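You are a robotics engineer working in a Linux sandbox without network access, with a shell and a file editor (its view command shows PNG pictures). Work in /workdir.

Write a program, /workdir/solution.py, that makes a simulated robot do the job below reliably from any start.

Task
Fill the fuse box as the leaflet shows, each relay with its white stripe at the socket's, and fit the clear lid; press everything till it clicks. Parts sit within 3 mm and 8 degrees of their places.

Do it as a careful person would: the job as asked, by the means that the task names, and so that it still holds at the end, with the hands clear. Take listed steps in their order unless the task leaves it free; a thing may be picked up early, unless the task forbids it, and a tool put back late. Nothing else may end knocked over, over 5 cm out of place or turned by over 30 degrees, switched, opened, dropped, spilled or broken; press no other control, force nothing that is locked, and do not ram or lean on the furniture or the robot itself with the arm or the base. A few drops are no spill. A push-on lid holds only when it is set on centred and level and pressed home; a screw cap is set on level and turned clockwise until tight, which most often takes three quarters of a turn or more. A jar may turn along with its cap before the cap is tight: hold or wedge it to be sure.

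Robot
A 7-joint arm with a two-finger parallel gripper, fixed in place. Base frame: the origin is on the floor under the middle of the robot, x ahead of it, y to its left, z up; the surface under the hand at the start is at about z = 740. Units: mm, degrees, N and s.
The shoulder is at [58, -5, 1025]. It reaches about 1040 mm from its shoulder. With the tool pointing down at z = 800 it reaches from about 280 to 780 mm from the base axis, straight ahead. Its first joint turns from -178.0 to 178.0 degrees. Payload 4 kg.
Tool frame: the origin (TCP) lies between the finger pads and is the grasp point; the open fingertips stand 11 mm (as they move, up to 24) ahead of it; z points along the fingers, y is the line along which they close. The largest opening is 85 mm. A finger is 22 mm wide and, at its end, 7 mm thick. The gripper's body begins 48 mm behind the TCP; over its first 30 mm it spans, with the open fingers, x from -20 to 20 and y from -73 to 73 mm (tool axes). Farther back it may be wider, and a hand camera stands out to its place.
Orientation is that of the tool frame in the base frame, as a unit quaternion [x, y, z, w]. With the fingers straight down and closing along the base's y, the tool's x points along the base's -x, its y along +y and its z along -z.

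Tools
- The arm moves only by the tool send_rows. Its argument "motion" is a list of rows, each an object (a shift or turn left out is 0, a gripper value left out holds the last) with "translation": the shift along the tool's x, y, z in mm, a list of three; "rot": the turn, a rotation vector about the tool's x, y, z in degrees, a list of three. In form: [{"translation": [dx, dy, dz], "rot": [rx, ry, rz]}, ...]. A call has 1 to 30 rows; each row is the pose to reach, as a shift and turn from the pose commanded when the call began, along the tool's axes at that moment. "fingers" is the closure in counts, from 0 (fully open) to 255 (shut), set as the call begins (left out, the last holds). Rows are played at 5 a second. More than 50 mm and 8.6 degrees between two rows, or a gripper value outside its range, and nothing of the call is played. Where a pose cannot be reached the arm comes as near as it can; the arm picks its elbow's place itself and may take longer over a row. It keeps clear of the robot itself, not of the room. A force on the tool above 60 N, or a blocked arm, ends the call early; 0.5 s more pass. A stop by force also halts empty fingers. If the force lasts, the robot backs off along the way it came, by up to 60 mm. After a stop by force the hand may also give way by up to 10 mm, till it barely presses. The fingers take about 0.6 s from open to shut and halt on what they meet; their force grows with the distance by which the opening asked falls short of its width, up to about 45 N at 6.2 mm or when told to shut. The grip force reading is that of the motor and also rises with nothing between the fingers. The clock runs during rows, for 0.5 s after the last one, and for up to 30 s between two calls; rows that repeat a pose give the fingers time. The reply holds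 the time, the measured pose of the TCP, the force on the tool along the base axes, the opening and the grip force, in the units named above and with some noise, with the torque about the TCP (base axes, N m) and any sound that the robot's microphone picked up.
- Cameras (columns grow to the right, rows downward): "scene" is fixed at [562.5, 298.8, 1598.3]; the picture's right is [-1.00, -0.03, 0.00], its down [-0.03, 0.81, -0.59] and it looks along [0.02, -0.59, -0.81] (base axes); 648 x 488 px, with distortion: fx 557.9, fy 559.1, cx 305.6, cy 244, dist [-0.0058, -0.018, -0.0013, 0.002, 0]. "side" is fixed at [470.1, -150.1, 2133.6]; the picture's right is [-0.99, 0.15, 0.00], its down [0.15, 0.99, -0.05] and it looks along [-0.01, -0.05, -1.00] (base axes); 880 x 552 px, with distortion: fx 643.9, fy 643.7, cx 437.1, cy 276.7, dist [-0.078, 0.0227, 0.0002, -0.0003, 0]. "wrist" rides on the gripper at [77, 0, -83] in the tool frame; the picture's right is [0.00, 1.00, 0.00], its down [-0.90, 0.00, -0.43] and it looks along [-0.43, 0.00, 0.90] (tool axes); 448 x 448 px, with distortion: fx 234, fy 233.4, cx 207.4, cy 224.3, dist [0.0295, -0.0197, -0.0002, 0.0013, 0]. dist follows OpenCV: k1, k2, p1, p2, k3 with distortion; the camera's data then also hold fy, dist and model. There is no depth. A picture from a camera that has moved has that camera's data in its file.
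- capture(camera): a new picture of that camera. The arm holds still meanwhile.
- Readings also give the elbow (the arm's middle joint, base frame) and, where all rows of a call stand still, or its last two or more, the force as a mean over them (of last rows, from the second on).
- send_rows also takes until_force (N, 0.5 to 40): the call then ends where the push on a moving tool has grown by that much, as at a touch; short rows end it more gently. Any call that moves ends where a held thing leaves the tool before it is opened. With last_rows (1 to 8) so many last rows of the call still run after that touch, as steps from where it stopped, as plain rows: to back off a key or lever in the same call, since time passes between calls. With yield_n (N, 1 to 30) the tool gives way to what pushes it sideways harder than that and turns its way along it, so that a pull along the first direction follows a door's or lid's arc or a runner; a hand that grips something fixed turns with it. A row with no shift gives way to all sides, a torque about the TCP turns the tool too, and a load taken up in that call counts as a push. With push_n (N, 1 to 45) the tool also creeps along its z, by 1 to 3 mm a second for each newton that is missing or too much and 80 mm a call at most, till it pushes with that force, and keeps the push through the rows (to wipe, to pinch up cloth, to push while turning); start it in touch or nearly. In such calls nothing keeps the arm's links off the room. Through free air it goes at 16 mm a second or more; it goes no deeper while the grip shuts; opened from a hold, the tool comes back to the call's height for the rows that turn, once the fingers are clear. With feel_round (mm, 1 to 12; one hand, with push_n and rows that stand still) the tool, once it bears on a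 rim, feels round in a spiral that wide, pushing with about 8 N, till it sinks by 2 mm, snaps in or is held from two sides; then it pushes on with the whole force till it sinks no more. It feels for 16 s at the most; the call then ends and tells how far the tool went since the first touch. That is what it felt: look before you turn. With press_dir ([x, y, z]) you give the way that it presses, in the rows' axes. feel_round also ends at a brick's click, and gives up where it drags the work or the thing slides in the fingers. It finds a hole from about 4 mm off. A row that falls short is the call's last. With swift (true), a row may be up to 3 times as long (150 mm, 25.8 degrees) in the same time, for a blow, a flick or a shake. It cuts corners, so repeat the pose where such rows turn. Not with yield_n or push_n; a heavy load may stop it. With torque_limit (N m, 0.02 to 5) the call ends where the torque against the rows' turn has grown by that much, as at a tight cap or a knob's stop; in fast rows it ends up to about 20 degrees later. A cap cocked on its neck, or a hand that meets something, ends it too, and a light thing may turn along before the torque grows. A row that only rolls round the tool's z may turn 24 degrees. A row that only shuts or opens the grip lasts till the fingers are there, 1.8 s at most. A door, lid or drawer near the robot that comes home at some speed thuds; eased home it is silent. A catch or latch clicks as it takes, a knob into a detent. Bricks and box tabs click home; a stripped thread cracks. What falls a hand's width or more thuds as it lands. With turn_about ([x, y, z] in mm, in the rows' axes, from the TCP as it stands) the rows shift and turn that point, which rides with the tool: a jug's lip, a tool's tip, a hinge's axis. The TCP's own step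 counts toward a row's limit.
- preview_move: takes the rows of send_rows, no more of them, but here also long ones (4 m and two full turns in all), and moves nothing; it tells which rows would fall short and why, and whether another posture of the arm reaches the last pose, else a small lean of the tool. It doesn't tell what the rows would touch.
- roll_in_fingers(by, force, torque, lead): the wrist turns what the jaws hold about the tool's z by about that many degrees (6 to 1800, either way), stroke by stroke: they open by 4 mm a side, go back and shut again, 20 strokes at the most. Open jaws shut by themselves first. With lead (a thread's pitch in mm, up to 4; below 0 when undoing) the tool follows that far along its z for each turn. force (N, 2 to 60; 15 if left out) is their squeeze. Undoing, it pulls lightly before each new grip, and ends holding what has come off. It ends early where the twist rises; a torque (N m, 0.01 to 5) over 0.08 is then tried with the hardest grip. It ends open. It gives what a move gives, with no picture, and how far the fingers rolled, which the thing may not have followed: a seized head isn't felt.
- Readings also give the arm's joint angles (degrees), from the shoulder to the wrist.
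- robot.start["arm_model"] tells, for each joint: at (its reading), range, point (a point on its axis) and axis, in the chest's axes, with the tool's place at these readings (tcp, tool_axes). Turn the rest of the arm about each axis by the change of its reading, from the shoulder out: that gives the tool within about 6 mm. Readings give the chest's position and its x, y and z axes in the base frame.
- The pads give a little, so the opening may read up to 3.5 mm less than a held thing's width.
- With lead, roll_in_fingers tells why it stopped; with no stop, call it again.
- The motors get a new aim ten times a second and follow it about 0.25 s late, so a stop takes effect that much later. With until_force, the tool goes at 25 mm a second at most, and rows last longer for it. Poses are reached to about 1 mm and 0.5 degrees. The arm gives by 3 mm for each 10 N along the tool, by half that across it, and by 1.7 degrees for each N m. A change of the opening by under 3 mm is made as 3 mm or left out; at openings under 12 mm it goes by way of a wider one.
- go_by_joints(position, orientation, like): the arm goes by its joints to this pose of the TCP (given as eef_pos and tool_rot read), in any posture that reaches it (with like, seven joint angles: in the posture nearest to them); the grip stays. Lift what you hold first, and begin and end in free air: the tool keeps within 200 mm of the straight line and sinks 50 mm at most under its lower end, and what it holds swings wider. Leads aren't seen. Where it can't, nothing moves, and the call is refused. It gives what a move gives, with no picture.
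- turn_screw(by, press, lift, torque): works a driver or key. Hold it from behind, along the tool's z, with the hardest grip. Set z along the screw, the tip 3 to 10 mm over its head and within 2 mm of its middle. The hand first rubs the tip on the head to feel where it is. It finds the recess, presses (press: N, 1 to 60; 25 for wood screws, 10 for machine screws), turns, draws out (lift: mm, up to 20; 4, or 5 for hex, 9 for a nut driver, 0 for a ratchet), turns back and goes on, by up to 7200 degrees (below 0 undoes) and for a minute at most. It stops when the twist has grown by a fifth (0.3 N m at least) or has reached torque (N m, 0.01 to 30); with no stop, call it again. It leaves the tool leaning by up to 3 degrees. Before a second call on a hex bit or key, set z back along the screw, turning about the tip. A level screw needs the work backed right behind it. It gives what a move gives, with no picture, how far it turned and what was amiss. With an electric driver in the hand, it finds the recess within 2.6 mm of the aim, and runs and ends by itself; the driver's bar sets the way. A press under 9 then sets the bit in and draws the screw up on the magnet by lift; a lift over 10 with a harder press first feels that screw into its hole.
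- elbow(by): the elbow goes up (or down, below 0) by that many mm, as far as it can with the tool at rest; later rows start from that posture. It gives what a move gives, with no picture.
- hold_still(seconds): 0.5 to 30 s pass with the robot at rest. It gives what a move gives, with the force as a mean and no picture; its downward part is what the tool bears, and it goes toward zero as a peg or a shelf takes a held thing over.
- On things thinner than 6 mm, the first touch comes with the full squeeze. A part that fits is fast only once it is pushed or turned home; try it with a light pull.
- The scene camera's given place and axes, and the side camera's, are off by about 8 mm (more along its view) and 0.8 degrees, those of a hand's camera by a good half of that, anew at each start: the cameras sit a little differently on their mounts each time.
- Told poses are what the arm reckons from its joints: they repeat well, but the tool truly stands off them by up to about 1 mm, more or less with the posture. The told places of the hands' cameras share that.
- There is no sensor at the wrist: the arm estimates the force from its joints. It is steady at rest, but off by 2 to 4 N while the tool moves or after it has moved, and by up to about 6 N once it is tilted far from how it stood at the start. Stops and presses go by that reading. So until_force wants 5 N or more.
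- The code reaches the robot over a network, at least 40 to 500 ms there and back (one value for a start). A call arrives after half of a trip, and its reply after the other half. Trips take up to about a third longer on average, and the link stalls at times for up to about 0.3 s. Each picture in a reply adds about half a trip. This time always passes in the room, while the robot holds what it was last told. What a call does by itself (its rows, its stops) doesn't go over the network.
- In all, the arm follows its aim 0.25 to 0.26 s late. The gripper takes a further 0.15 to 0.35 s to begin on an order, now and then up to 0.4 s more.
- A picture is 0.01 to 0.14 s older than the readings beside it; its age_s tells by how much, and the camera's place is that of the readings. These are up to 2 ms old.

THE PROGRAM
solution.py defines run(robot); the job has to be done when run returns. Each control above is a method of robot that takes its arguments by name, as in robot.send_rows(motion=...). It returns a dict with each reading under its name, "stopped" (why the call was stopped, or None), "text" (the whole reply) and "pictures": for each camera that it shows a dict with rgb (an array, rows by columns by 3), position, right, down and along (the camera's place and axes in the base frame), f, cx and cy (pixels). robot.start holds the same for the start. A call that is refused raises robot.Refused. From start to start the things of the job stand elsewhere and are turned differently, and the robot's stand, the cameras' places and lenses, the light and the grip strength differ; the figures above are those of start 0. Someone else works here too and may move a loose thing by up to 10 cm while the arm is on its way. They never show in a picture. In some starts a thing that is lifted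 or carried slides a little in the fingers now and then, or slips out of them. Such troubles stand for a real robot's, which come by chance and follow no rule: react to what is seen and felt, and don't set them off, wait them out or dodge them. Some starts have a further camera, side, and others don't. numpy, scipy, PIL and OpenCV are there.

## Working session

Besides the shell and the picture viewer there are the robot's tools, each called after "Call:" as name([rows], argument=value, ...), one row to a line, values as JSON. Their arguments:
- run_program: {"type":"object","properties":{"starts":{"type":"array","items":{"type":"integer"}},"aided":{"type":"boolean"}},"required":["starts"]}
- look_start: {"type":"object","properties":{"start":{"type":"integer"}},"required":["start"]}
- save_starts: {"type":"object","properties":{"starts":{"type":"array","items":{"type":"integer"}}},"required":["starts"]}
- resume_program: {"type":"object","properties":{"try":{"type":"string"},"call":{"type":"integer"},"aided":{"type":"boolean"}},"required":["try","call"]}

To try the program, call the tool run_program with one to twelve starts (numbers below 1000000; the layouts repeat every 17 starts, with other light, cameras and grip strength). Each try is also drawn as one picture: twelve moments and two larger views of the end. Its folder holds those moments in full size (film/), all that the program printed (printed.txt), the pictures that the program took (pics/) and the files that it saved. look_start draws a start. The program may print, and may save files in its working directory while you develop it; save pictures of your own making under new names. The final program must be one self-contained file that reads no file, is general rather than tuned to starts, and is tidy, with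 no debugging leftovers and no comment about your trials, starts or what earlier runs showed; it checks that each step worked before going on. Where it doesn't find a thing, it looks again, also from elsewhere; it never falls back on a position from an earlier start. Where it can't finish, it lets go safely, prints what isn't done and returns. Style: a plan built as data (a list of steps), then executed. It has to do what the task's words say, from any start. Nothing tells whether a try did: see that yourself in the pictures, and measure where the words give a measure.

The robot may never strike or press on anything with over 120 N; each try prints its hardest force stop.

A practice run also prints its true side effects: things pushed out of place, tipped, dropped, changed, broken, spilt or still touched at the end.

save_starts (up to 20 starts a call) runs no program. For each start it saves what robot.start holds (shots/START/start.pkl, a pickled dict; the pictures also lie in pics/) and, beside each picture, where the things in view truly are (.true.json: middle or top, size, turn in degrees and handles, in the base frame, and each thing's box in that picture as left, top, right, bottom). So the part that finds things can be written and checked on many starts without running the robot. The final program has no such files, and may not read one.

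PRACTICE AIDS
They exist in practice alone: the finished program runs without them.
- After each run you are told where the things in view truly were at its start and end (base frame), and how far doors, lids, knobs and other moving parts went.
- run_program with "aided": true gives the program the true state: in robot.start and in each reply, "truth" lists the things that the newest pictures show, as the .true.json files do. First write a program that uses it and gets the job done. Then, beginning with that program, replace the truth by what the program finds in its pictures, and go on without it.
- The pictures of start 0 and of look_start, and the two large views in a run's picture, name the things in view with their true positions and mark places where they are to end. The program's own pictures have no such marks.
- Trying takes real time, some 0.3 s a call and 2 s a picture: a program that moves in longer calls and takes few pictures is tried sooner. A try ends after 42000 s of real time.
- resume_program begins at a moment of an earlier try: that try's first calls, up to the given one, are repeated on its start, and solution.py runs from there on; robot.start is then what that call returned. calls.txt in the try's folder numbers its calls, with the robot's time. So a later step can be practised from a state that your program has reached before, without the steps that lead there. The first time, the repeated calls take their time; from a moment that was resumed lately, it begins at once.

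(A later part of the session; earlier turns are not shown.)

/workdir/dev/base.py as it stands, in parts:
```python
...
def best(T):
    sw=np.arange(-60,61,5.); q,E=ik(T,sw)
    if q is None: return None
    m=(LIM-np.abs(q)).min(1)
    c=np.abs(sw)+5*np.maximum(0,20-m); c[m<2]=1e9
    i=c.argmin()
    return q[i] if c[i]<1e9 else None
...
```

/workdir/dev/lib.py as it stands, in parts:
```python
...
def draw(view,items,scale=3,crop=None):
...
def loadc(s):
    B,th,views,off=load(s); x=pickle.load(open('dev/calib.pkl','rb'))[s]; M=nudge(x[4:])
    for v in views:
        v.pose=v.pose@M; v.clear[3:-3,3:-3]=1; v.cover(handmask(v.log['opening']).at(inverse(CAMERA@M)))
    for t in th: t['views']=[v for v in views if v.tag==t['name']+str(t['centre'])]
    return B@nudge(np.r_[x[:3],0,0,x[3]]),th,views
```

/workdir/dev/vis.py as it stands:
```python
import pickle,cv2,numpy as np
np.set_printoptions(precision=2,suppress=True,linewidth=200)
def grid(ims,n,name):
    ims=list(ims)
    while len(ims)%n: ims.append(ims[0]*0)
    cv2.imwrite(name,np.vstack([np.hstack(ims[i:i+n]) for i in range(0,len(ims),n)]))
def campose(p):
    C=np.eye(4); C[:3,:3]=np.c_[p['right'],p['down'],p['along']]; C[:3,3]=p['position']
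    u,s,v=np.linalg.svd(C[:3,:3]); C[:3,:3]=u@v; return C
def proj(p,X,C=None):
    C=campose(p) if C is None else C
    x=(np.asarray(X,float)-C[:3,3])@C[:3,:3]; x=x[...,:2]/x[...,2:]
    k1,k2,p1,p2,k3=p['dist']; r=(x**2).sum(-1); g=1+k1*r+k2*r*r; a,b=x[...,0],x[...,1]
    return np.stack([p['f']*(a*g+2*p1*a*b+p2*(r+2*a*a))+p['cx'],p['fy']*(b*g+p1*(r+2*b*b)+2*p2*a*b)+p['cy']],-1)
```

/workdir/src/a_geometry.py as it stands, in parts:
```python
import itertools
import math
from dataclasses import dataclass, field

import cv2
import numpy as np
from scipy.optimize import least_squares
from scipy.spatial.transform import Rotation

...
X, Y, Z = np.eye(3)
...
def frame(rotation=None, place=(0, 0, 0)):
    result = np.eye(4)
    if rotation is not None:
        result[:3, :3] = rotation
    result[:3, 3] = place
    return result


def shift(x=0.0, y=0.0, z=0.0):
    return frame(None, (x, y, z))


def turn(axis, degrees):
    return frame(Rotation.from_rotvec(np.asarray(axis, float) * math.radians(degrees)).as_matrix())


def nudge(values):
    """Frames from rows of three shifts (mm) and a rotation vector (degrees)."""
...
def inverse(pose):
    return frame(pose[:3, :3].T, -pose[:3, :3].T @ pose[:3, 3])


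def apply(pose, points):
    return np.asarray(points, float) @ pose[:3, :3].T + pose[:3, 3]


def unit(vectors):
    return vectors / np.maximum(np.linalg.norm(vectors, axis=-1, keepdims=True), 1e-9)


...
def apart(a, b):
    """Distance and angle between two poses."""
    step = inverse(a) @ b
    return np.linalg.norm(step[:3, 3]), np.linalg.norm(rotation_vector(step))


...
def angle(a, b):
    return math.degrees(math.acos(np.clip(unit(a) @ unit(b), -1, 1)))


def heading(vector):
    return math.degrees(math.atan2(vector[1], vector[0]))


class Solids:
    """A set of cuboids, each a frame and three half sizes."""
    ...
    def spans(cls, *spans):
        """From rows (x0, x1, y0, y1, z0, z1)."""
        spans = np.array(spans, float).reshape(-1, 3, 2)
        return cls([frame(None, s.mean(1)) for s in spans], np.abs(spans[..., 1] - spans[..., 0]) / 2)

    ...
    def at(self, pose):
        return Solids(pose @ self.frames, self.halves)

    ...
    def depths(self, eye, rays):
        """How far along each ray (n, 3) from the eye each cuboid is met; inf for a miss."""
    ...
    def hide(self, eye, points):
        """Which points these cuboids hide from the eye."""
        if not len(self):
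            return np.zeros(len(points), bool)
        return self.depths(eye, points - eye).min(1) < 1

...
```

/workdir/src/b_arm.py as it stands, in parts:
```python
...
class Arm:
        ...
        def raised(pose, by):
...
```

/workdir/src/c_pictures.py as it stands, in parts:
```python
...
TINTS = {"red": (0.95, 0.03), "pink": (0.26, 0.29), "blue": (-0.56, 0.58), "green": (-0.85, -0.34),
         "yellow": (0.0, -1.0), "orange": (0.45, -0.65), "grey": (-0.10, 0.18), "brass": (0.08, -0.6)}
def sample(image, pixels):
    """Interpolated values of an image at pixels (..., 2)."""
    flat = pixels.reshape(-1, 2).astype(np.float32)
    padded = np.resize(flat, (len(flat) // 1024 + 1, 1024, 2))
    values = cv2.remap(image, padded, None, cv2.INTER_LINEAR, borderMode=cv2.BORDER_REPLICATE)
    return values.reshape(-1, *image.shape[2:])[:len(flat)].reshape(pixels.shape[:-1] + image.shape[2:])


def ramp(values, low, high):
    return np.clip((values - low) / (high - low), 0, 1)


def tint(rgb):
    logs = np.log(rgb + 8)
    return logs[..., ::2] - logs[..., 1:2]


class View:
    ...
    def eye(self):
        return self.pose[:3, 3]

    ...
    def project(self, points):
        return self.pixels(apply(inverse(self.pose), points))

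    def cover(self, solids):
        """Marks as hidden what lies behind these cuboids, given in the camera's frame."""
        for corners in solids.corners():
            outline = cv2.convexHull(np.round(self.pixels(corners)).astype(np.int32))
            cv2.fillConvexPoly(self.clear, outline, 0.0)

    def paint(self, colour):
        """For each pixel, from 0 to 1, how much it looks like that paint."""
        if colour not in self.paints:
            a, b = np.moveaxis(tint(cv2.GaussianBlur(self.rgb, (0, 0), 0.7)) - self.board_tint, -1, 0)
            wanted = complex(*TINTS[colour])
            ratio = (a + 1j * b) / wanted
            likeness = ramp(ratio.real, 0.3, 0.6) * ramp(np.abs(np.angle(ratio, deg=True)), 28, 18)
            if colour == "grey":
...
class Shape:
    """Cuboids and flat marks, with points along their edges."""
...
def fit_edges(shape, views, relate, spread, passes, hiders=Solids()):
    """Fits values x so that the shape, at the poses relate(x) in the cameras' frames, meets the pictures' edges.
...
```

```bash
cd /workdir && python - <<'E'
import re
p='src/a_geometry.py'; s=open(p).read()
s=s.replace('''import itertools
import math
from dataclasses import dataclass, field

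import cv2
import numpy as np
from scipy.optimize import least_squares
from scipy''','''import copy
import itertools
import math
from dataclasses import dataclass

import cv2
import numpy as np
from scipy''')
s=s.replace('''def unit(vectors):''','''def raised(poses, by):
    return shift(z=by) @ poses


def unit(vectors):''')
s=s.replace('''def heading(vector):''','''def swung(pose, axis, onto):
    """The pose, turned on the spot by the shortest way so that the axis comes to lie along onto."""
    return frame(turn(unit(np.cross(axis, onto)), angle(axis, onto))[:3, :3] @ pose[:3, :3], pose[:3, 3])


def heading(vector):''')
open(p,'w').write(s)

p='src/c_pictures.py'; s=open(p).read()
s=s.replace('''    def cover(self, solids):
        """Marks as hidden what lies behind these cuboids, given in the camera's frame."""
        for corners in solids.corners():
            outline = cv2.convexHull(np.round(self.pixels(corners)).astype(np.int32))
            cv2.fillConvexPoly(self.clear, outline, 0.0)

    def paint(self, colour):
        """For each pixel, from 0 to 1, how much it looks like that paint."""
        if colour not in self.paints:
            a, b = np.moveaxis(tint(cv2.GaussianBlur(self.rgb, (0, 0), 0.7)) - self.board_tint, -1, 0)
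            wanted = complex(*TINTS[colour])
            ratio = (a + 1j * b) / wanted
''','''    def on_level(self, pixels, height):
        """The points at that height that the pixels show."""
        ideal = cv2.undistortPoints((np.reshape(pixels, (-1, 1, 2)) - self.centre) / self.focal, np.eye(3), self.dist)
        rays = np.column_stack([ideal[:, 0], np.ones(len(ideal))]) @ self.pose[:3, :3].T
        return self.eye + rays * (height - self.eye[2]) / np.minimum(rays[:, 2:], -1e-3)

    def shows(self, points):
        return sample(self.clear, self.project(points)) > 0.99

    def cover(self, solids):
        """Marks the pixels that these cuboids take up as not to be used."""
        for corners in solids.at(inverse(self.pose)).corners():
            if corners[:, 2].max() > 0:
                outline = cv2.convexHull(np.round(self.pixels(corners)).astype(np.int32))
                cv2.fillConvexPoly(self.clear, outline, 0.0)

    def without(self, solids):
        view = copy.copy(self)
        view.clear = self.clear.copy()
        view.cover(solids)
        return view

    def relative_tint(self, rgb, colour):
        """As a complex number: 0 for the board's tint and 1 for that of the paint."""
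        return (tint(rgb) - self.board_tint) @ (1, 1j) / complex(*TINTS[colour])

    def paint(self, colour):
        """For each pixel, from 0 to 1, how much it looks like that paint."""
        if colour not in self.paints:
            ratio = self.relative_tint(cv2.GaussianBlur(self.rgb, (0, 0), 0.7), colour)
''')
open(p,'w').write(s)
E
cat > src/d_things.py <<'E'


# ---------------------------------------------------------------- the things of the job

# The box's frame lies under its middle on the board; x runs along the rows and y from the fuses to the relays.
RELAY_SOCKETS = [(x, 27) for x in (-57, -19, 19, 57)]
FUSE_SOCKETS = [(x, -26) for x in range(-66, 67, 22)]
BOX = Shape([(-102, 102, -64, 64, 0.5, 8), (-85, 85, -52, 52, 8, 25), (-81.5, 81.5, -48.5, 48.5, 25, 31)]
            + [(x - 17.1, x + 17.1, y - 17.1, y + 17.1, 31, 56) for x, y in RELAY_SOCKETS]
            + [(x - 9.8, x + 9.8, y - 8.8, y + 8.8, 31, 41.5) for x, y in FUSE_SOCKETS],
            marks=[mark for x, y in RELAY_SOCKETS for mark in (
                (x - 11.1, x + 11.1, y - 17.3, y - 15.3, 56, 56), (x - 11.1, x + 11.1, y - 17.3, y - 17.3, 46.5, 56))],
            spacing=3.0)
BOARD = Solids.spans((-355, 355, -160, 130, -100, 0))
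GROUND = BOARD + Solids.spans((-900, 900, -450, 400, -100, -9))
LEAFLET = Solids.spans((-240, 220, 148, 400, 0, 100), (-240, 220, 190, 400, 0, 200), (-240, 220, 240, 400, 0, 270))
FENCE = Solids.spans((-900, 900, 340, 500, 0, 900), (590, 900, -900, 900, 0, 900))
WORK_AREA = np.array([(-520, -330), (520, 145)])

QUARTER_TURNS = [frame(matrix.round()) for matrix in Rotation.create_group("O").as_matrix()]


def face_points(xs, ys, zs):
    return np.array(list(itertools.product(xs, ys, zs)), float)


def facing(view, pose, points, normal):
    """How squarely the view sees these points of a face of the part; 0 for those that are hidden."""
    cosine = unit(apply(inverse(pose), view.eye) - points.mean(0)) @ normal
    return max(cosine - 0.12, 0) * view.shows(apply(pose, points))


def fuse_marks(colour, views, pose):
    """How well the pictures show the label on the end where this pose has it, and none on the other."""
    if colour == "grey":
        return pose[2, 2]
    score, dividing = 0.0, 0.62 if colour == "pink" else 0.32
    for view, side in itertools.product(views, (-1, 1)):
        label = face_points((-3, 0, 3), (-2.5, 0, 2.5), [12 * side])
        depth = view.relative_tint(sample(view.rgb, view.project(apply(pose, label))).mean(0), colour).real
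        score += side * facing(view, pose, label, side * Z).mean() * np.clip((dividing - depth) / 0.25, -1, 1)
    return score


def relay_marks(colour, views, pose):
    """How well the pictures show the stripe and the pins where this pose has them."""
    along = range(-8, 9, 4)
    faces = ((Z, face_points(along, [-11.4], [12.5]), face_points(range(-11, 12, 2), range(-11, 12, 2), [12.5])),
             (-Y, face_points(along, [-14], [9.5]), face_points(range(-11, 12, 2), [-14], range(-10, 11, 2))))
    pins = np.array([(x, y, z) for x, y in ((-8.5, 0), (8.5, 0), (0, 8.5), (0, -8)) for z in (-15, -18, -21)], float)
    score = 0.0
    for view in views:
        for normal, stripe, face in faces:
            light, usual = (np.log(sample(view.rgb, view.project(apply(pose, points))).min(-1) + 8)
                            for points in (stripe, face))
            white = ramp(light - np.median(usual), 0.1, 0.4)
            score += (facing(view, pose, stripe, normal) * (white - 0.3)).mean()
        pixels = view.project(apply(pose, pins))
        shown = ~RELAY.solids.hide(apply(inverse(pose), view.eye), pins) * sample(view.clear, pixels)
        own = sample(view.paint(colour), pixels) * (colour != "grey")
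        score += 2 * (shown * (sample(view.paint("brass"), pixels) * (1 - own) - 0.2 - 0.3 * own)).mean()
    return score


class Kind(Shape):
    """A kind of loose part. Its frame lies in the middle of its body, the first cuboid, with z to its top.

    It is gripped by its last cuboid. It is home with its frame at the height seat, way_in below the socket's rim,
    at any of the given turns about z. read_marks tells its ends and sides apart.
    """

    def __init__(self, name, spans, seat, way_in, turns, spacing, marks=(), extras=None, read_marks=None):
        super().__init__(spans, marks, spacing)
        self.name, self.seat, self.way_in, self.turns, self.read_marks = name, seat, way_in, turns, read_marks
        self.plain = Shape(spans, spacing=spacing)
        self.whole = self.solids + (extras or Solids())
        self.half = self.solids.halves[0]
        points, normals, areas = [], [], []
        for axis, side in itertools.product(range(3), (-1, 1)):
            counts = np.maximum(np.round(self.half / spacing), 1).astype(int)
            stations = [(np.arange(n) + 0.5) / n * 2 * h - h for n, h in zip(counts, self.half)]
            stations[axis] = [side * self.half[axis]]
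            face = list(face_points(*stations))
            points += face
            normals += [side * np.eye(3)[axis]] * len(face)
            areas += [4 * self.half.prod() / self.half[axis] / len(face)] * len(face)
        self.skin, self.normals, self.areas = np.array(points), np.array(normals), np.array(areas)


FUSE = Kind("fuse", [(-7, 7, -6, 6, -12, 12)], seat=44.0, way_in=10.0, turns=(0, 180), spacing=1.6,
            marks=[(-5.75, 5.75, -4.85, 4.85, 12, 12)], read_marks=fuse_marks)
RELAY = Kind("relay", [(-14, 14, -14, 14, -12.5, 12.5)], seat=56.3, way_in=12.0, turns=(0,), spacing=2.4,
             marks=[(-11, 11, -14, -8.8, 12.5, 12.5), (-11, 11, -14, -14, 6.3, 12.5)],
             extras=Solids.spans((-9.5, 9.5, -11.5, 9.5, -23.5, -12.5)), read_marks=relay_marks)
LID = Kind("lid", [(-85, 85, -52, 52, -24.2, 24.2), (-23, 23, -7, 7, 24.2, 39.8)],
           seat=50.0, way_in=6.0, turns=(0, 180), spacing=6.0)
KINDS = {"red": [FUSE], "pink": [FUSE], "green": [FUSE], "yellow": [FUSE], "blue": [RELAY, FUSE],
         "orange": [RELAY], "grey": [LID, RELAY, FUSE]}


@dataclass(eq=False)
class Part:
    kind: Kind
    colour: str
    pose: np.ndarray
    fitted: bool = False

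    def __str__(self):
        return "lid" if self.kind is LID else f"{self.colour} {self.kind.name}"

    @property
    def place(self):
        return self.pose[:3, 3]

    @property
    def solids(self):
        return self.kind.whole.at(self.pose)


def solids_of(parts):
    return sum((part.solids for part in parts), Solids())


def coverage(kind, colour, views, poses):
    """For each pose, how many pixels under the part show its paint less those that do not, and how many could.

    Faces that look sideways take on the table's tint, so there a missing paint counts for little.
    """
    poses = np.reshape(poses, (-1, 4, 4))
    strict = 0.15 + 0.85 * ramp(poses[:, 2, :3] @ kind.normals.T, 0.2, 0.7)
    score, most = np.zeros(len(poses)), np.zeros(len(poses))
    for view in views:
        seen = inverse(view.pose) @ poses
        points = kind.skin @ seen[:, :3, :3].transpose(0, 2, 1) + seen[:, None, :3, 3]
        square = -(kind.normals @ seen[:, :3, :3].transpose(0, 2, 1) * points).sum(-1)
        pixels = view.pixels(points)
        area = np.maximum(square, 0) * kind.areas * view.focal.prod() / np.maximum(points[..., 2], 30) ** 3
        area *= sample(view.clear, pixels)
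        painted, printed = sample(view.paint(colour), pixels), sample(view.printed(colour), pixels)
        score += (area * (0.5 * painted + 0.5 * printed - strict * (1 - printed))).sum(1)
        most += (area * np.maximum(strict, printed)).sum(1)
    return score, np.maximum(most, 1)


def likeness(part, views):
    """From -1 to 1: how much the pictures look like the part at its pose; 0 where they do not show the place."""
    score, most = coverage(part.kind, part.colour, views, part.pose)
    return score[0] / (most[0] + 20)


def search(kind, colour, views, poses, spread):
    """Improves the poses by trial, in ever finer steps; returns the few best."""
    chance, poses = np.random.default_rng(0), np.array(poses)
    for scale in 0.75 ** np.arange(9):
        steps = chance.normal(size=(len(poses), max(400 // len(poses), 6), 6)) * spread * scale
        steps[:, 0] = 0
        steps = nudge(steps)
        tries = steps @ poses[:, None]
        tries[..., :3, 3] = poses[:, None, :3, 3] + steps[..., :3, 3]
        scores = coverage(kind, colour, views, tries)[0].reshape(len(poses), -1)
        order = np.argsort(-scores.max(1))[:max(len(poses) * 2 // 3, 6)]
        poses = tries[order, scores.argmax(1)[order]]
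    return poses


def sharpen(shape, views, pose, spread=(3, 3, 3, 8, 8, 8), reaches=(3, 2, 1.5), axes=np.eye(4), hiders=Solids()):
    """Moves and turns the shape, along the given axes, until its edges meet those in the pictures."""
    centre = frame(axes[:3, :3], pose[:3, 3])
    attitude = inverse(centre) @ pose
    x, support = fit_edges(shape, views, lambda x: [inverse(v.pose) @ centre @ nudge(x) @ attitude for v in views],
                           spread, [(reach, None) for reach in reaches], hiders.at(inverse(pose)))
    return centre @ nudge(x) @ attitude, support


def rested(kind, pose, ground):
    """The pose laid flat on the ground if that is where it nearly is, else None."""
    axis = pose[:3, np.abs(pose[2, :3]).argmax()]
    axis = axis * np.sign(axis[2])
    flat = swung(pose, axis, Z)
    under = ground.depths(flat[:3, 3] + 100 * Z, -Z[None]).min() - 100
    gap = under - (flat[2, 3] - kind.whole.at(flat).corners()[..., 2].min())
    return raised(flat, -gap) if angle(axis, Z) < 7 and abs(gap) < 4 else None


def locate(kind, colour, views, place, ground):
    """Finds a part near the place; returns it with its coverage and the share of its edges that is borne out."""
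    if kind is LID:
        starts = [frame(None, place) @ turn(Z, yaw) for yaw in range(0, 180, 10)]
        poses = search(kind, colour, views, starts, (15, 15, 5, 1, 1, 6))
        fits = [sharpen(kind, views, pose, (8, 8, 5, 3, 3, 5), (7, 5, 3, 2, 1.5)) for pose in poses]
        pose, support = max(fits, key=lambda fit: fit[1])
    else:
        starts = [frame(None, place) @ turn(Z, yaw) @ attitude
                  for attitude in (np.eye(4), turn(X, 90), turn(Y, 90)) for yaw in range(0, 180, 15)]
        poses = search(kind, colour, views, starts, (5, 5, 5, 10, 10, 12))
        rough = max((sharpen(kind.plain, views, pose) for pose in poses), key=lambda fit: fit[1])[0]
        outlines, options = {}, []
        for quarter in QUARTER_TURNS:
            sizes = tuple(np.abs(quarter[:3, :3]) @ kind.half)
            if sizes not in outlines:
                pose, support = sharpen(kind.plain, views, rough @ quarter)
                outlines[sizes] = pose @ inverse(quarter), support
            pose, support = outlines[sizes][0] @ quarter, outlines[sizes][1]
            afloat = min(max(abs(kind.whole.gap(ground, pose)[0]) - 3, 0) / 6, 1)
            options.append((kind.read_marks(colour, views, pose) + 5 * support - 1.5 * afloat, pose))
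        options.sort(key=lambda option: -option[0])
        pose, support = sharpen(kind, views, options[0][1], reaches=(2, 1.5, 1.5))
    flat = rested(kind, pose, ground)
    if flat is not None:
        flat, flat_support = sharpen(kind, views, flat, (2, 2, 0.5, 0.01, 0.01, 5), (2, 1.5, 1.5))
        if flat_support > support - 0.1:
            pose, support = flat, flat_support
    return Part(kind, colour, pose), coverage(kind, colour, views, pose)[0][0], support
E
sed -i 's/v.cover(handmask(l\[.opening.\]).at(inverse(CAMERA)))/v.cover(handmask(l["opening"]).at(v.pose@inverse(CAMERA)))/; s/v.cover(handmask(v.log\[.opening.\]).at(inverse(CAMERA@M)))/v.cover(handmask(v.log["opening"]).at(v.pose@inverse(CAMERA@M)))/' dev/lib.py
cat >> dev/lib.py <<'E'

def compare(part,t,B=None):
    c=apply(part.pose,{'fuse':(0,0,0),'relay':(0,0,-5.5),'lid':(0,0,7.8)}[part.kind.name])
    d=c-t['centre']; tilt=angle(part.pose[:3,2],Z)
    ye=(heading(part.pose[:3,0])-t['yaw']+180)%360-180
    yz=(heading(part.pose[:3,2])-t['yaw']+180)%360-180
    return d,tilt,ye,yz
E
cat > dev/t.py <<'E'
from lib import *
for s in map(int,sys.argv[1:]):
    B,th,views=loadc(s); ground=GROUND.at(B); rng=np.random.default_rng(s); print(s,B[2,3])
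    for t in th:
        if not t['views']: continue
        col,k=t['name'].split(); kind={'fuse':FUSE,'relay':RELAY,'lid':LID}[k]; col={'white':'grey','clear':'grey'}.get(col,col)
        t0=time.time(); part,cov,su=locate(kind,col,t['views'],np.array(t['centre'])+rng.normal(size=3)*3,ground)
        d,tilt,ye,yz=compare(part,t)
        print(f"  {t['name']:13s}{len(t['views'])} d{d} tilt {tilt:.0f}/{t['tilt']} yaw {ye:.0f} {yz:.0f} like {likeness(part,t['views']):.2f} su {su:.2f} {time.time()-t0:.1f}s")
E
(python dev/t.py 5 6 10 > /tmp/a.txt &  python dev/t.py 11 13 14 15 > /tmp/b.txt; wait); cat /tmp/a.txt /tmp/b.txt
```

```text
5 750.5394092779276
  grey relay   3 d[-0.47 -0.21  1.14] tilt 0/0 yaw 0 -57 like 0.91 su 0.63 0.5s
  blue relay   3 d[-0.05 -0.13 -0.15] tilt 89/90 yaw 1 -90 like 0.94 su 0.65 0.4s
  grey relay   3 d[ 0.08 -1.42  1.1 ] tilt 90/90 yaw -68 -161 like 0.94 su 0.50 0.5s
  orange relay 3 d[-0.06 -0.89  1.22] tilt 0/0 yaw 0 -10 like 0.78 su 0.65 0.5s
  yellow fuse  3 d[-0.04 -0.53  0.84] tilt 90/90 yaw 180 -90 like 0.97 su 0.65 0.4s
  red fuse     3 d[-0.23 -0.08  0.7 ] tilt 90/90 yaw 179 -91 like 0.97 su 0.67 0.4s
  green fuse   3 d[ 0.21 -0.51  1.16] tilt 90/90 yaw 180 -90 like 0.97 su 0.59 0.4s
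  pink fuse    3 d[ 0.02 -0.74  0.21] tilt 90/90 yaw 180 -90 like 0.95 su 0.65 0.4s
  green fuse   3 d[-0.12 -0.04  0.62] tilt 90/90 yaw -180 -90 like 0.98 su 0.62 0.5s
  blue fuse    3 d[-0.39 -0.44  0.67] tilt 90/90 yaw 180 -90 like 0.95 su 0.71 0.4s
  pink fuse    3 d[-0.03  0.2   0.94] tilt 90/90 yaw -179 -89 like 0.97 su 0.64 0.4s
  clear lid    3 d[ 0.56 -0.75  1.11] tilt 0/0 yaw -0 94 like 0.95 su 0.53 0.9s
  white fuse   3 d[-0.1  -0.29  0.83] tilt 0/0 yaw -0 113 like 0.78 su 0.57 0.4s
6 749.2289304257647
  grey relay   3 d[-0.42 -0.08 -0.06] tilt 0/0 yaw 0 -117 like 0.95 su 0.55 0.4s
  blue relay   3 d[ 1.21 -4.28 -3.94] tilt 90/180 yaw -92 -2 like 0.80 su 0.24 0.4s
  grey relay   3 d[-0.49 -0.35  0.36] tilt 90/90 yaw -47 156 like 0.94 su 0.38 0.5s
  orange relay 3 d[-0.93 -0.37 -0.24] tilt 0/0 yaw 0 -52 like 0.70 su 0.57 0.5s
  yellow fuse  3 d[-0.69  0.   -0.26] tilt 90/90 yaw -180 -90 like 0.89 su 0.57 0.4s
  red fuse     3 d[-0.98 -0.39 -0.2 ] tilt 90/90 yaw -180 -90 like 0.98 su 0.55 0.4s
  green fuse   3 d[-2.06 -0.14  1.2 ] tilt 173/90 yaw -91 -10 like 0.82 su 0.27 0.4s
  pink fuse    3 d[-0.11 -0.14 -0.08] tilt 90/90 yaw 179 -91 like 0.97 su 0.48 0.4s
  green fuse   3 d[-0.24  0.11 -0.11] tilt 90/90 yaw -180 -90 like 0.97 su 0.55 0.4s
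  blue fuse    3 d[-0.08  0.62 -0.18] tilt 90/90 yaw -180 -90 like 0.95 su 0.51 0.4s
  pink fuse    3 d[-0.7   0.21 -0.64] tilt 90/90 yaw 180 -90 like 0.96 su 0.51 0.4s
  clear lid    3 d[-0.89 -0.97 -0.37] tilt 0/0 yaw -0 95 like 0.98 su 0.41 0.7s
  white fuse   3 d[-0.8   0.15 -0.1 ] tilt 0/0 yaw -0 90 like 0.88 su 0.46 0.3s
10 749.6503803116796
  grey relay   3 d[-0.93  0.05  0.08] tilt 0/0 yaw 0 132 like 0.96 su 0.57 0.4s
  blue relay   3 d[-0.82  0.02  0.13] tilt 90/90 yaw 64 180 like 0.92 su 0.55 0.4s
  grey relay   3 d[-0.56 -0.39 -0.05] tilt 90/90 yaw -101 179 like 0.92 su 0.51 0.4s
  orange relay 3 d[-0.5  -0.17 -0.02] tilt 0/0 yaw 0 -83 like 0.57 su 0.61 0.4s
  yellow fuse  3 d[ 0.2  -0.17 -0.06] tilt 90/90 yaw 180 -90 like 0.99 su 0.60 0.4s
  red fuse     3 d[ 0.09 -0.54  0.07] tilt 0/0 yaw -1 -149 like 0.57 su 0.55 0.4s
  green fuse   3 d[-1.13  0.05  6.91] tilt 180/90 yaw 90 127 like 0.64 su 0.19 0.4s
  pink fuse    3 d[-0.58 -0.52 -0.28] tilt 68/67 yaw 180 -88 like 0.90 su 0.59 0.4s
  green fuse   3 d[ 0.06 -0.21  0.01] tilt 90/90 yaw 180 -90 like 0.97 su 0.60 0.4s
  blue fuse    3 d[0.28 0.5  0.27] tilt 65/64 yaw 179 -78 like 0.92 su 0.65 0.4s
  pink fuse    3 d[-1.04 -0.52  2.2 ] tilt 173/90 yaw -90 180 like 0.79 su 0.32 0.4s
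  clear lid    3 d[-0.35 -0.68 -0.29] tilt 0/0 yaw 180 -82 like 0.96 su 0.47 0.7s
  white fuse   3 d[-0.47  0.26  0.03] tilt 0/0 yaw 0 -177 like 0.86 su 0.51 0.3s
11 749.7500976888323
  grey relay   3 d[0.17 0.05 0.38] tilt 0/0 yaw -0 116 like 0.95 su 0.57 0.5s
  blue relay   3 d[ 0.06  0.01 -0.56] tilt 65/65 yaw 0 178 like 0.94 su 0.62 0.5s
  grey relay   3 d[0.1  0.   0.07] tilt 90/90 yaw -116 162 like 0.94 su 0.56 0.4s
  orange relay 3 d[-0.38  0.63  0.24] tilt 0/0 yaw 0 -81 like 0.68 su 0.68 0.5s
  yellow fuse  3 d[0.55 0.34 0.18] tilt 90/90 yaw 180 -90 like 0.98 su 0.58 0.4s
  red fuse     3 d[ 0.42 -0.07 -0.12] tilt 90/90 yaw 180 -90 like 0.98 su 0.62 0.4s
  green fuse   3 d[ 0.86 -0.13  0.06] tilt 90/90 yaw -179 -89 like 0.98 su 0.58 0.6s
  pink fuse    3 d[ 0.46 -0.09  0.2 ] tilt 90/90 yaw -179 -89 like 0.98 su 0.54 0.4s
  green fuse   3 d[ 0.65 -0.31  0.31] tilt 90/90 yaw 180 -90 like 0.98 su 0.58 0.4s
  blue fuse    3 d[0.89 0.63 0.02] tilt 90/90 yaw -180 -90 like 0.96 su 0.59 0.4s
  pink fuse    3 d[ 0.9  -0.17  0.15] tilt 90/90 yaw -180 -90 like 0.97 su 0.58 0.4s
  clear lid    3 d[ 0.42  0.3  -0.07] tilt 0/0 yaw -180 127 like 0.99 su 0.59 0.7s
  white fuse   3 d[ 0.08 -0.02 -0.26] tilt 0/0 yaw -0 -102 like 0.78 su 0.54 0.3s
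13 749.17208525554
  grey relay   3 d[-0.53  0.8   0.18] tilt 0/0 yaw -0 110 like 0.96 su 0.52 0.4s
  blue relay   3 d[-0.12  1.04 -0.41] tilt 90/90 yaw 178 -153 like 0.95 su 0.46 0.4s
  orange relay 3 d[-0.58  0.64  0.28] tilt 0/0 yaw 0 133 like 0.71 su 0.51 0.5s
  yellow fuse  3 d[0.11 0.13 2.98] tilt 169/90 yaw -90 5 like 0.82 su 0.27 0.4s
  red fuse     3 d[0.58 0.38 0.8 ] tilt 90/90 yaw 167 -89 like 0.94 su 0.34 0.4s
  green fuse   3 d[-0.2   0.31 -0.11] tilt 90/90 yaw -180 -90 like 0.97 su 0.41 0.4s
  pink fuse    3 d[ 0.48  0.5  -0.24] tilt 90/90 yaw -180 -90 like 0.98 su 0.51 0.4s
  green fuse   3 d[-0.01  0.02  0.02] tilt 0/0 yaw -0 158 like 0.42 su 0.51 0.4s
  blue fuse    3 d[0.39 0.03 0.21] tilt 90/90 yaw 179 -91 like 0.96 su 0.41 0.4s
  pink fuse    3 d[ 0.67  0.54 -0.06] tilt 90/90 yaw -180 -90 like 0.98 su 0.52 0.4s
  clear lid    3 d[-0.31  0.55 -0.18] tilt 0/0 yaw 180 -33 like 0.99 su 0.36 0.7s
  white fuse   3 d[ 0.39  0.8  -0.29] tilt 0/0 yaw -1 -157 like 0.80 su 0.45 0.3s
14 747.5651705114263
  grey relay   3 d[ 0.36  0.17 -1.59] tilt 0/0 yaw -0 80 like 0.97 su 0.49 0.4s
  blue relay   3 d[ 0.79  0.62 -2.12] tilt 90/90 yaw -74 180 like 0.91 su 0.41 0.4s
  grey relay   3 d[ 1.32 -0.46 -2.14] tilt 106/106 yaw -2 33 like 0.91 su 0.43 0.4s
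  orange relay 3 d[ 0.36  0.41 -1.49] tilt 0/0 yaw -0 -60 like 0.45 su 0.51 0.4s
  yellow fuse  3 d[-0.05  0.49  4.52] tilt 180/90 yaw 90 82 like 0.65 su 0.14 0.4s
  red fuse     3 d[ 1.81 -0.12  0.49] tilt 176/90 yaw -91 -33 like 0.84 su 0.26 0.4s
  green fuse   3 d[ 0.89  0.37 -1.73] tilt 90/90 yaw 180 -90 like 0.97 su 0.40 0.4s
  pink fuse    3 d[ 1.38  0.16 -2.22] tilt 90/90 yaw -180 -90 like 0.98 su 0.56 0.4s
  green fuse   3 d[ 0.88  0.23 -1.38] tilt 0/0 yaw 0 -178 like 0.47 su 0.46 0.4s
  blue fuse    3 d[ 1.26 -0.18 -2.15] tilt 90/90 yaw 180 -90 like 0.95 su 0.53 0.4s
  pink fuse    3 d[ 0.81  0.27 -1.83] tilt 90/90 yaw -180 -90 like 0.97 su 0.50 0.4s
  clear lid    3 d[ 0.81  0.48 -2.08] tilt 0/0 yaw 0 -95 like 0.97 su 0.42 0.7s
  white fuse   3 d[ 0.78  0.41 -2.12] tilt 0/0 yaw -0 -108 like 0.87 su 0.48 0.3s
15 749.4905894335217
  grey relay   3 d[ 0.14 -0.13  0.23] tilt 0/0 yaw 0 122 like 0.96 su 0.52 0.4s
  blue relay   3 d[ 0.29  0.04 -0.22] tilt 90/90 yaw -177 -173 like 0.94 su 0.48 0.4s
  grey relay   3 d[-0.38  0.34  0.25] tilt 81/80 yaw 2 131 like 0.94 su 0.34 0.4s
  orange relay 3 d[0.05 0.57 0.12] tilt 0/0 yaw 0 121 like 0.66 su 0.53 0.4s
  yellow fuse  3 d[ 0.98 -0.26 -0.37] tilt 73/73 yaw 180 -87 like 0.96 su 0.65 0.4s
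  red fuse     3 d[ 0.25  0.19 -0.1 ] tilt 90/90 yaw -180 -90 like 0.97 su 0.46 0.4s
  green fuse   3 d[0.98 0.01 0.28] tilt 90/90 yaw 179 -91 like 0.97 su 0.38 0.4s
  pink fuse    3 d[ 0.61  0.44 -0.3 ] tilt 90/90 yaw -179 -89 like 0.98 su 0.57 0.4s
  green fuse   3 d[ 0.95  0.12 -0.21] tilt 90/90 yaw -179 -89 like 0.97 su 0.43 0.4s
  blue fuse    3 d[1.07 0.55 0.  ] tilt 90/90 yaw 180 -90 like 0.96 su 0.44 0.4s
  pink fuse    3 d[ 0.46 -0.07 -0.21] tilt 90/90 yaw 179 -91 like 0.98 su 0.47 0.4s
  clear lid    3 d[-0.11 -0.23 -0.29] tilt 0/0 yaw -0 -69 like 0.96 su 0.36 0.7s
  white fuse   3 d[ 0.04 -0.33 -0.21] tilt 0/0 yaw 0 122 like 0.83 su 0.42 0.3s
```

```bash
cd /workdir && cat > dev/t.py <<'E'
from lib import *
ims=[]
for s,name,k in ((6,'blue relay',0),(10,'green fuse',0),(13,'green fuse',1),(14,'orange relay',0),(14,'yellow fuse',0)):
    B,th,views=loadc(s); ground=GROUND.at(B)
    t=[t for t in th if t['name']==name][k]; col,k=t['name'].split(); kind={'fuse':FUSE,'relay':RELAY,'lid':LID}[k]
    part,cov,su=locate(kind,col,t['views'],np.array(t['centre']),ground)
    for v in t['views']:
        ims.append(draw(v,[(kind,part.pose,(0,0,255))],3,(np.array(t['centre']),40)))
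    v=t['views'][0]
    for m in (v.paint(col),v.printed(col)):
        w=copy.copy(v); w.rgb=np.repeat(m[...,None]*255,3,-1); ims.append(draw(w,[],3,(np.array(t['centre']),40)))
    print(s,name,v.board_tint,su)
grid(ims,5,'v/a.png')
E
python dev/t.py
```

```text
6 blue relay [ 0.08 -0.17] 0.23883381331773654
10 green fuse [ 0.09 -0.15] 0.18679635989937704
13 green fuse [ 0.06 -0.16] 0.5146503183984937
14 orange relay [ 0.04 -0.13] 0.5095578494727075
14 yellow fuse [ 0.04 -0.13] 0.1401536439753619
```

View /workdir/v/a.png

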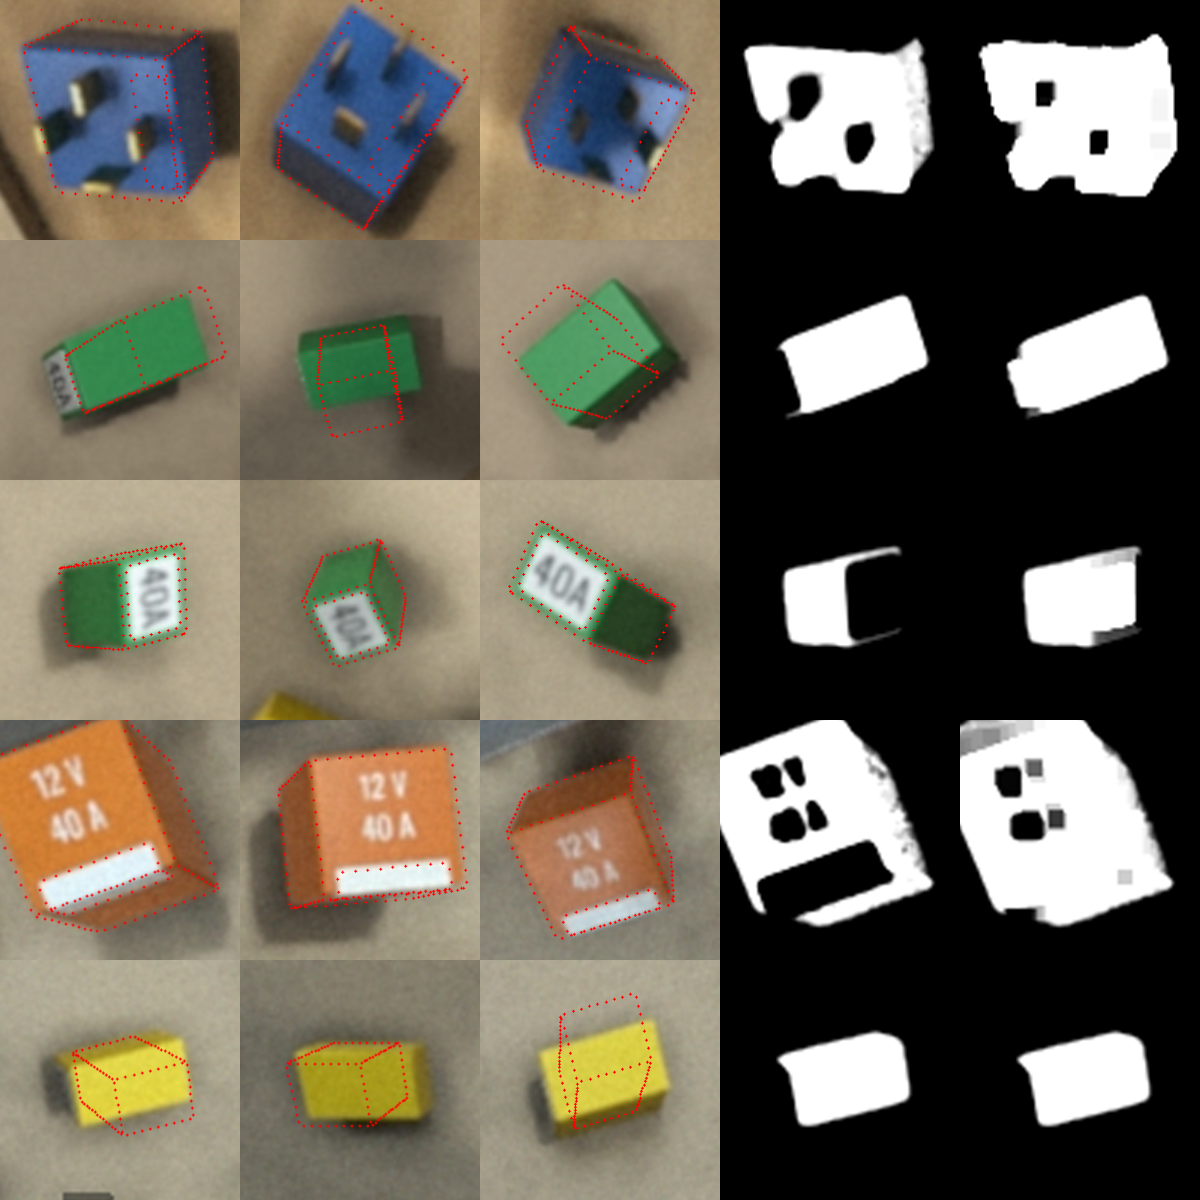

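```bash
cd /workdir && python - <<'E'
p='src/d_things.py'; s=open(p).read()
old=s[s.index("        rough = max((sharpen(kind.plain"):s.index("    flat = rested(kind, pose, ground)")]
new='''        fits = [sharpen(kind.plain, views, pose, reaches=(reach, 3, 2, 1.5))
                for pose, reach in zip(poses, itertools.cycle((3, 7)))]
        rough = max(fits, key=lambda fit: fit[1])[0]
        outlines, options = {}, []
        for quarter in QUARTER_TURNS:
            sizes = tuple(np.abs(quarter[:3, :3]) @ kind.half)
            if np.abs(sizes - kind.half).max() > 2:
                continue
            if sizes not in outlines:
                pose, support = sharpen(kind.plain, views, rough @ quarter)
                outlines[sizes] = pose @ inverse(quarter), support
            pose, support = outlines[sizes][0] @ quarter, outlines[sizes][1]
            afloat = ramp(abs(kind.whole.gap(ground, pose)[0]), 2, 8)
            options.append((kind.read_marks(colour, views, pose) + 5 * support - 1.5 * afloat, pose))
        options.sort(key=lambda option: -option[0])
        global OPT; OPT=options
        pose, support = sharpen(kind, views, options[0][1], reaches=(2, 1.5, 1.5))
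'''
s=s.replace(old,new)
s=s.replace("(0.5 * painted + 0.5 * printed - strict * (1 - printed))","(0.3 * painted + 0.7 * printed - strict * (1 - printed))")
open(p,'w').write(s)
E
cat > dev/t.py <<'E'
from lib import *
for s in map(int,sys.argv[1:]):
  B,th,views=loadc(s); ground=GROUND.at(B); rng=np.random.default_rng(s); print(s,B[2,3]); line=''
  for t in th:
    for rep in range(2):
        if not t['views']: continue
        col,k=t['name'].split(); kind={'fuse':FUSE,'relay':RELAY,'lid':LID}[k]; col={'white':'grey','clear':'grey'}.get(col,col)
        t0=time.time(); part,cov,su=locate(kind,col,t['views'],np.array(t['centre'])+rng.normal(size=3)*4,ground)
        d,tilt,ye,yz=compare(part,t); d[2]-=B[2,3]-749
        best=OPT[0][1]
        mz=OPT[0][0]-max(o[0] for o in OPT if angle(o[1][:3,2],best[:3,2])>45)
        mx=OPT[0][0]-max(o[0] for o in OPT if angle(o[1][:3,0],best[:3,0])>45 and (kind is RELAY or angle(o[1][:3,0],best[:3,0])<135) and angle(o[1][:3,2],best[:3,2])<45)
        if rep==0 and kind is not LID: line+=f" {t['name'][:2]}{k[0]}{t['tilt']}:{mz:.1f}/{mx:.1f}"
        if np.abs(d).max()>1.5 or abs(tilt-t['tilt'])>3 or su<.33 or (t['tilt']==0 and abs((ye+90)%180-90)>2): print(f"  {t['name']:13s}{len(t['views'])} d{d} tilt {tilt:.0f}/{t['tilt']} yaw {ye:.0f} {yz:.0f} like {likeness(part,t['views']):.2f} su {su:.2f} {time.time()-t0:.1f}s")
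  print(line)
E
(python dev/t.py 5 6 10 > /tmp/a.txt &  python dev/t.py 11 13 14 15 > /tmp/b.txt; wait); cat /tmp/a.txt /tmp/b.txt
```

```text
5 750.5394092779276
11 749.7500976888323Traceback (most recent call last):
  File "/workdir/dev/t.py", line 10, in <module>
    best=OPT[0][1]
         ^^^
NameError: name 'OPT' is not defined
Traceback (most recent call last):
  File "/workdir/dev/t.py", line 10, in <module>
    best=OPT[0][1]
         ^^^
NameError: name 'OPT' is not defined
```

```bash
cd /workdir && sed -i 's/^from lib import \*/from lib import *\nimport lib/; s/OPT\[/lib.OPT[/g; s/in OPT/in lib.OPT/g' dev/t.py && (python dev/t.py 5 6 10 > /tmp/a.txt &  python dev/t.py 11 13 14 15 > /tmp/b.txt; wait); cat /tmp/a.txt /tmp/b.txt
```

```text
5 750.5394092779276
  blue relay   3 d[-0.04 -0.14 -1.69] tilt 89/90 yaw 1 -90 like 0.95 su 0.64 0.4s
  blue relay   3 d[-0.04 -0.14 -1.69] tilt 89/90 yaw 1 -90 like 0.95 su 0.65 0.4s
 grr0:4.0/2.1 blr90:4.4/0.2 grr90:1.8/0.2 orr0:3.4/2.4 yef90:0.7/1.2 ref90:0.7/0.9 grf90:0.6/0.8 pif90:0.6/1.6 grf90:0.8/0.9 blf90:0.5/1.3 pif90:0.7/0.9 whf0:2.0/1.4
6 749.2289304257647
  blue relay   3 d[ 1.24 -4.3  -4.15] tilt 90/180 yaw -92 -2 like 0.83 su 0.24 0.5s
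  blue relay   3 d[ 1.24 -4.3  -4.15] tilt 90/180 yaw -92 -2 like 0.83 su 0.24 0.4s
 grr0:3.9/2.2 blr180:0.0/0.3 grr90:3.2/0.1 orr0:3.5/2.2 yef90:0.6/0.8 ref90:0.7/1.0 grf90:0.8/0.8 pif90:0.7/1.3 grf90:0.5/1.2 blf90:0.5/0.7 pif90:0.6/1.1 whf0:2.0/1.5
10 749.6503803116796
 grr0:4.1/2.0 blr90:4.4/0.3 grr90:3.9/0.2 orr0:3.6/2.5 yef90:0.5/0.9 ref0:4.6/0.6 grf90:0.6/0.6 pif67:1.1/0.7 grf90:0.7/0.8 blf64:0.6/1.0 pif90:0.8/0.8 whf0:2.0/1.2
11 749.7500976888323
  blue relay   3 d[-0.1   0.61 -2.4 ] tilt 69/65 yaw -1 180 like 0.95 su 0.48 0.4s
 grr0:3.9/2.5 blr65:3.8/0.7 grr90:2.7/0.2 orr0:4.9/2.5 yef90:0.6/0.8 ref90:0.8/1.4 grf90:0.7/0.8 pif90:0.7/1.0 grf90:0.7/0.8 blf90:0.6/0.9 pif90:0.7/1.0 whf0:2.0/2.1
13 749.17208525554
 grr0:4.1/2.3 blr90:3.9/0.2 orr0:4.1/2.3 yef90:0.7/0.9 ref90:0.6/0.3 grf90:0.6/0.5 pif90:0.8/1.0 grf0:4.3/0.2 blf90:0.5/0.8 pif90:0.7/0.8 whf0:2.0/1.6
14 747.5651705114263
  green fuse   3 d[-0.48  0.03 -2.4 ] tilt 12/0 yaw 2 97 like 0.73 su 0.38 0.3s
 grr0:2.9/2.4 blr90:4.1/0.2 grr106:4.1/0.2 orr0:3.2/2.4 yef90:0.6/0.8 ref90:0.7/0.2 grf90:0.6/0.6 pif90:0.6/1.2 grf0:4.6/0.4 blf90:0.3/1.0 pif90:0.5/0.7 whf0:2.0/1.4
15 749.4905894335217
 grr0:3.1/2.5 blr90:1.6/0.1 grr80:3.8/0.5 orr0:3.0/2.5 yef73:0.9/1.1 ref90:0.6/0.9 grf90:0.5/1.0 pif90:0.6/1.0 grf90:0.6/1.2 blf90:0.4/0.6 pif90:0.6/0.9 whf0:2.0/1.5
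```

```bash
cd /workdir && python - <<'E'
p='src/d_things.py'; s=open(p).read()
s=s[:s.index("def rested(kind")]+'''def fit_part(kind, views, pose, ground):
    """The better of a free fit and one that rests flat on the ground, with its support; floating counts against it."""
    free, support = sharpen(kind, views, pose)
    fits = [(free, support - 0.05 - 0.2 * ramp(abs(kind.whole.gap(ground, free)[0]), 2, 8))]
    axis = pose[:3, np.abs(pose[2, :3]).argmax()]
    axis = axis * np.sign(axis[2])
    flat = swung(pose, axis, Z)
    level = flat[2, 3] + 100 - ground.depths(flat[:3, 3] + 100 * Z, -Z[None]).min()
    drop = kind.whole.at(flat).corners()[..., 2].min() - level
    if angle(axis, Z) < 20 and abs(drop) < 8:
        fits.append(sharpen(kind, views, raised(flat, -drop), (3, 3, 0.1, 0.01, 0.01, 6), (4, 3, 2, 1.5)))
    return max(fits, key=lambda fit: fit[1])


def lookalikes(kind, colour, views, pose):
    """The ways to turn the part that leave its outline nearly the same; of those that only the marks tell, the best."""
    groups = {}
    for quarter in QUARTER_TURNS:
        sizes = np.abs(quarter[:3, :3]) @ kind.half
        if np.abs(sizes - kind.half).max() <= 2:
            groups.setdefault((*sizes, *quarter[:3, 2]), []).append(pose @ quarter)
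    return [max(group, key=lambda option: kind.read_marks(colour, views, option)) for group in groups.values()]


def locate(kind, colour, views, place, ground):
    """Finds a part near the place; returns it and the share of its edges that is borne out."""
    if kind is LID:
        starts = [frame(None, place) @ turn(Z, yaw) for yaw in range(0, 180, 10)]
        fits = [sharpen(kind, views, pose, (8, 8, 5, 3, 3, 5), (7, 5, 3, 2))
                for pose in search(kind, colour, views, starts, (15, 15, 5, 1, 1, 6))]
        pose, support = fit_part(kind, views, max(fits, key=lambda fit: fit[1])[0], ground)
        return Part(kind, colour, pose), support
    starts = [frame(None, place) @ turn(Z, yaw) @ attitude
              for attitude in (np.eye(4), turn(X, 90), turn(Y, 90)) for yaw in range(0, 180, 15)]
    fits = [sharpen(kind.plain, views, pose, reaches=(reach, 3, 2, 1.5))
            for pose, reach in zip(search(kind, colour, views, starts, (5, 5, 5, 10, 10, 12)), (3, 7) * 3)]
    rough = max(fits, key=lambda fit: fit[1])[0]
    fits = [fit_part(kind, views, pose, ground) for pose in lookalikes(kind, colour, views, rough)]
    global OPT; OPT=sorted([(kind.read_marks(colour, views, fit[0]) + 5 * fit[1],fit[0]) for fit in fits],key=lambda o:-o[0])
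    pose, support = max(fits, key=lambda fit: kind.read_marks(colour, views, fit[0]) + 5 * fit[1])
    return Part(kind, colour, pose), support
'''
open(p,'w').write(s)
s=open('dev/t.py').read()
s=s.replace('part,cov,su','part,su').replace("and angle(o[1][:3,2],best[:3,2])<45)","and angle(o[1][:3,2],best[:3,2])<45) if kind is FUSE else 0")
open('dev/t.py','w').write(s)
E
(python dev/t.py 5 6 10 > /tmp/a.txt &  python dev/t.py 11 13 14 15 > /tmp/b.txt; wait); cat /tmp/a.txt /tmp/b.txt
```

```text
5 750.5394092779276
  blue relay   3 d[-0.08 -0.11 -1.59] tilt 89/90 yaw 1 -90 like 0.96 su 0.59 0.5s
  blue relay   3 d[-0.06 -0.12 -1.63] tilt 89/90 yaw 1 -90 like 0.95 su 0.60 0.5s
  pink fuse    3 d[-0.   -0.85 -1.57] tilt 89/90 yaw 180 -90 like 0.95 su 0.61 0.4s
  pink fuse    3 d[-0.01 -0.74 -1.59] tilt 89/90 yaw 180 -90 like 0.95 su 0.61 0.3s
 grr0:3.0/0.0 blr90:4.7/0.0 grr90:2.1/0.0 orr0:3.4/0.0 yef90:0.7/1.2 ref90:0.7/0.8 grf90:0.8/0.8 pif90:0.7/0.9 grf90:1.0/0.8 blf90:0.8/1.1 pif90:0.8/0.8 whf0:1.3/0.9
6 749.2289304257647
  blue relay   3 d[ -1.26  -0.14 -12.09] tilt 2/180 yaw -90 -98 like 0.85 su 0.17 0.6s
  blue relay   3 d[ -1.26  -0.13 -12.1 ] tilt 2/180 yaw -90 -100 like 0.85 su 0.18 0.5s
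 grr0:2.9/0.0 blr180:0.4/0.0 grr90:3.3/0.0 orr0:3.4/0.0 yef90:0.6/1.0 ref90:0.7/0.9 grf90:0.7/0.6 pif90:0.6/0.9 grf90:0.6/1.1 blf90:0.4/0.6 pif90:0.6/0.7 whf0:1.5/0.8
10 749.6503803116796
 grr0:2.9/0.0 blr90:4.8/0.0 grr90:4.3/0.0 orr0:3.7/0.0 yef90:0.6/0.7 ref0:4.8/0.9 grf90:0.6/0.7 pif67:0.9/0.7 grf90:0.9/0.8 blf64:0.8/0.9 pif90:0.7/0.7 whf0:1.5/0.8
11 749.7500976888323
  blue relay   3 d[-0.1  0.6 -2.3] tilt 69/65 yaw -1 180 like 0.95 su 0.36 0.5s
 grr0:3.3/0.0 blr65:4.0/0.0 grr90:3.1/0.0 orr0:4.3/0.0 yef90:0.5/0.7 ref90:0.8/1.0 grf90:0.8/0.8 pif90:0.7/0.8 grf90:0.8/0.8 blf90:0.8/0.9 pif90:0.7/0.9 whf0:1.4/0.8
13 749.17208525554
 grr0:3.1/0.0 blr90:3.9/0.0 orr0:3.8/0.0 yef90:0.6/1.0 ref90:0.6/0.3 grf90:0.7/0.7 pif90:0.8/1.0 grf0:5.0/1.0 blf90:0.5/0.7 pif90:0.7/1.0 whf0:1.5/0.9
14 747.5651705114263
 grr0:2.7/0.0 blr90:4.2/0.0 grr106:4.4/0.0 orr0:3.1/0.0 yef90:0.6/0.6 ref90:0.8/0.5 grf90:0.7/0.7 pif90:0.7/1.0 grf0:5.1/0.7 blf90:0.3/0.8 pif90:0.5/0.6 whf0:1.5/0.7
15 749.4905894335217
  grey relay   3 d[-0.38  0.3  -0.27] tilt 81/80 yaw 2 131 like 0.94 su 0.28 0.6s
  grey relay   3 d[-0.38  0.28 -0.28] tilt 81/80 yaw 1 131 like 0.94 su 0.28 0.5s
  clear lid    3 d[-0.03 -0.17 -0.08] tilt 0/0 yaw 0 -102 like 0.94 su 0.33 0.6s
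  clear lid    3 d[-0.03 -0.19 -0.08] tilt 0/0 yaw 0 -103 like 0.94 su 0.33 0.6s
 grr0:2.8/0.0 blr90:1.7/0.0 grr80:3.4/0.0 orr0:3.7/0.0 yef73:0.7/0.9 ref90:0.6/0.9 grf90:0.5/0.6 pif90:0.7/0.8 grf90:0.5/0.9 blf90:0.3/0.5 pif90:0.6/0.8 whf0:1.5/0.6
```

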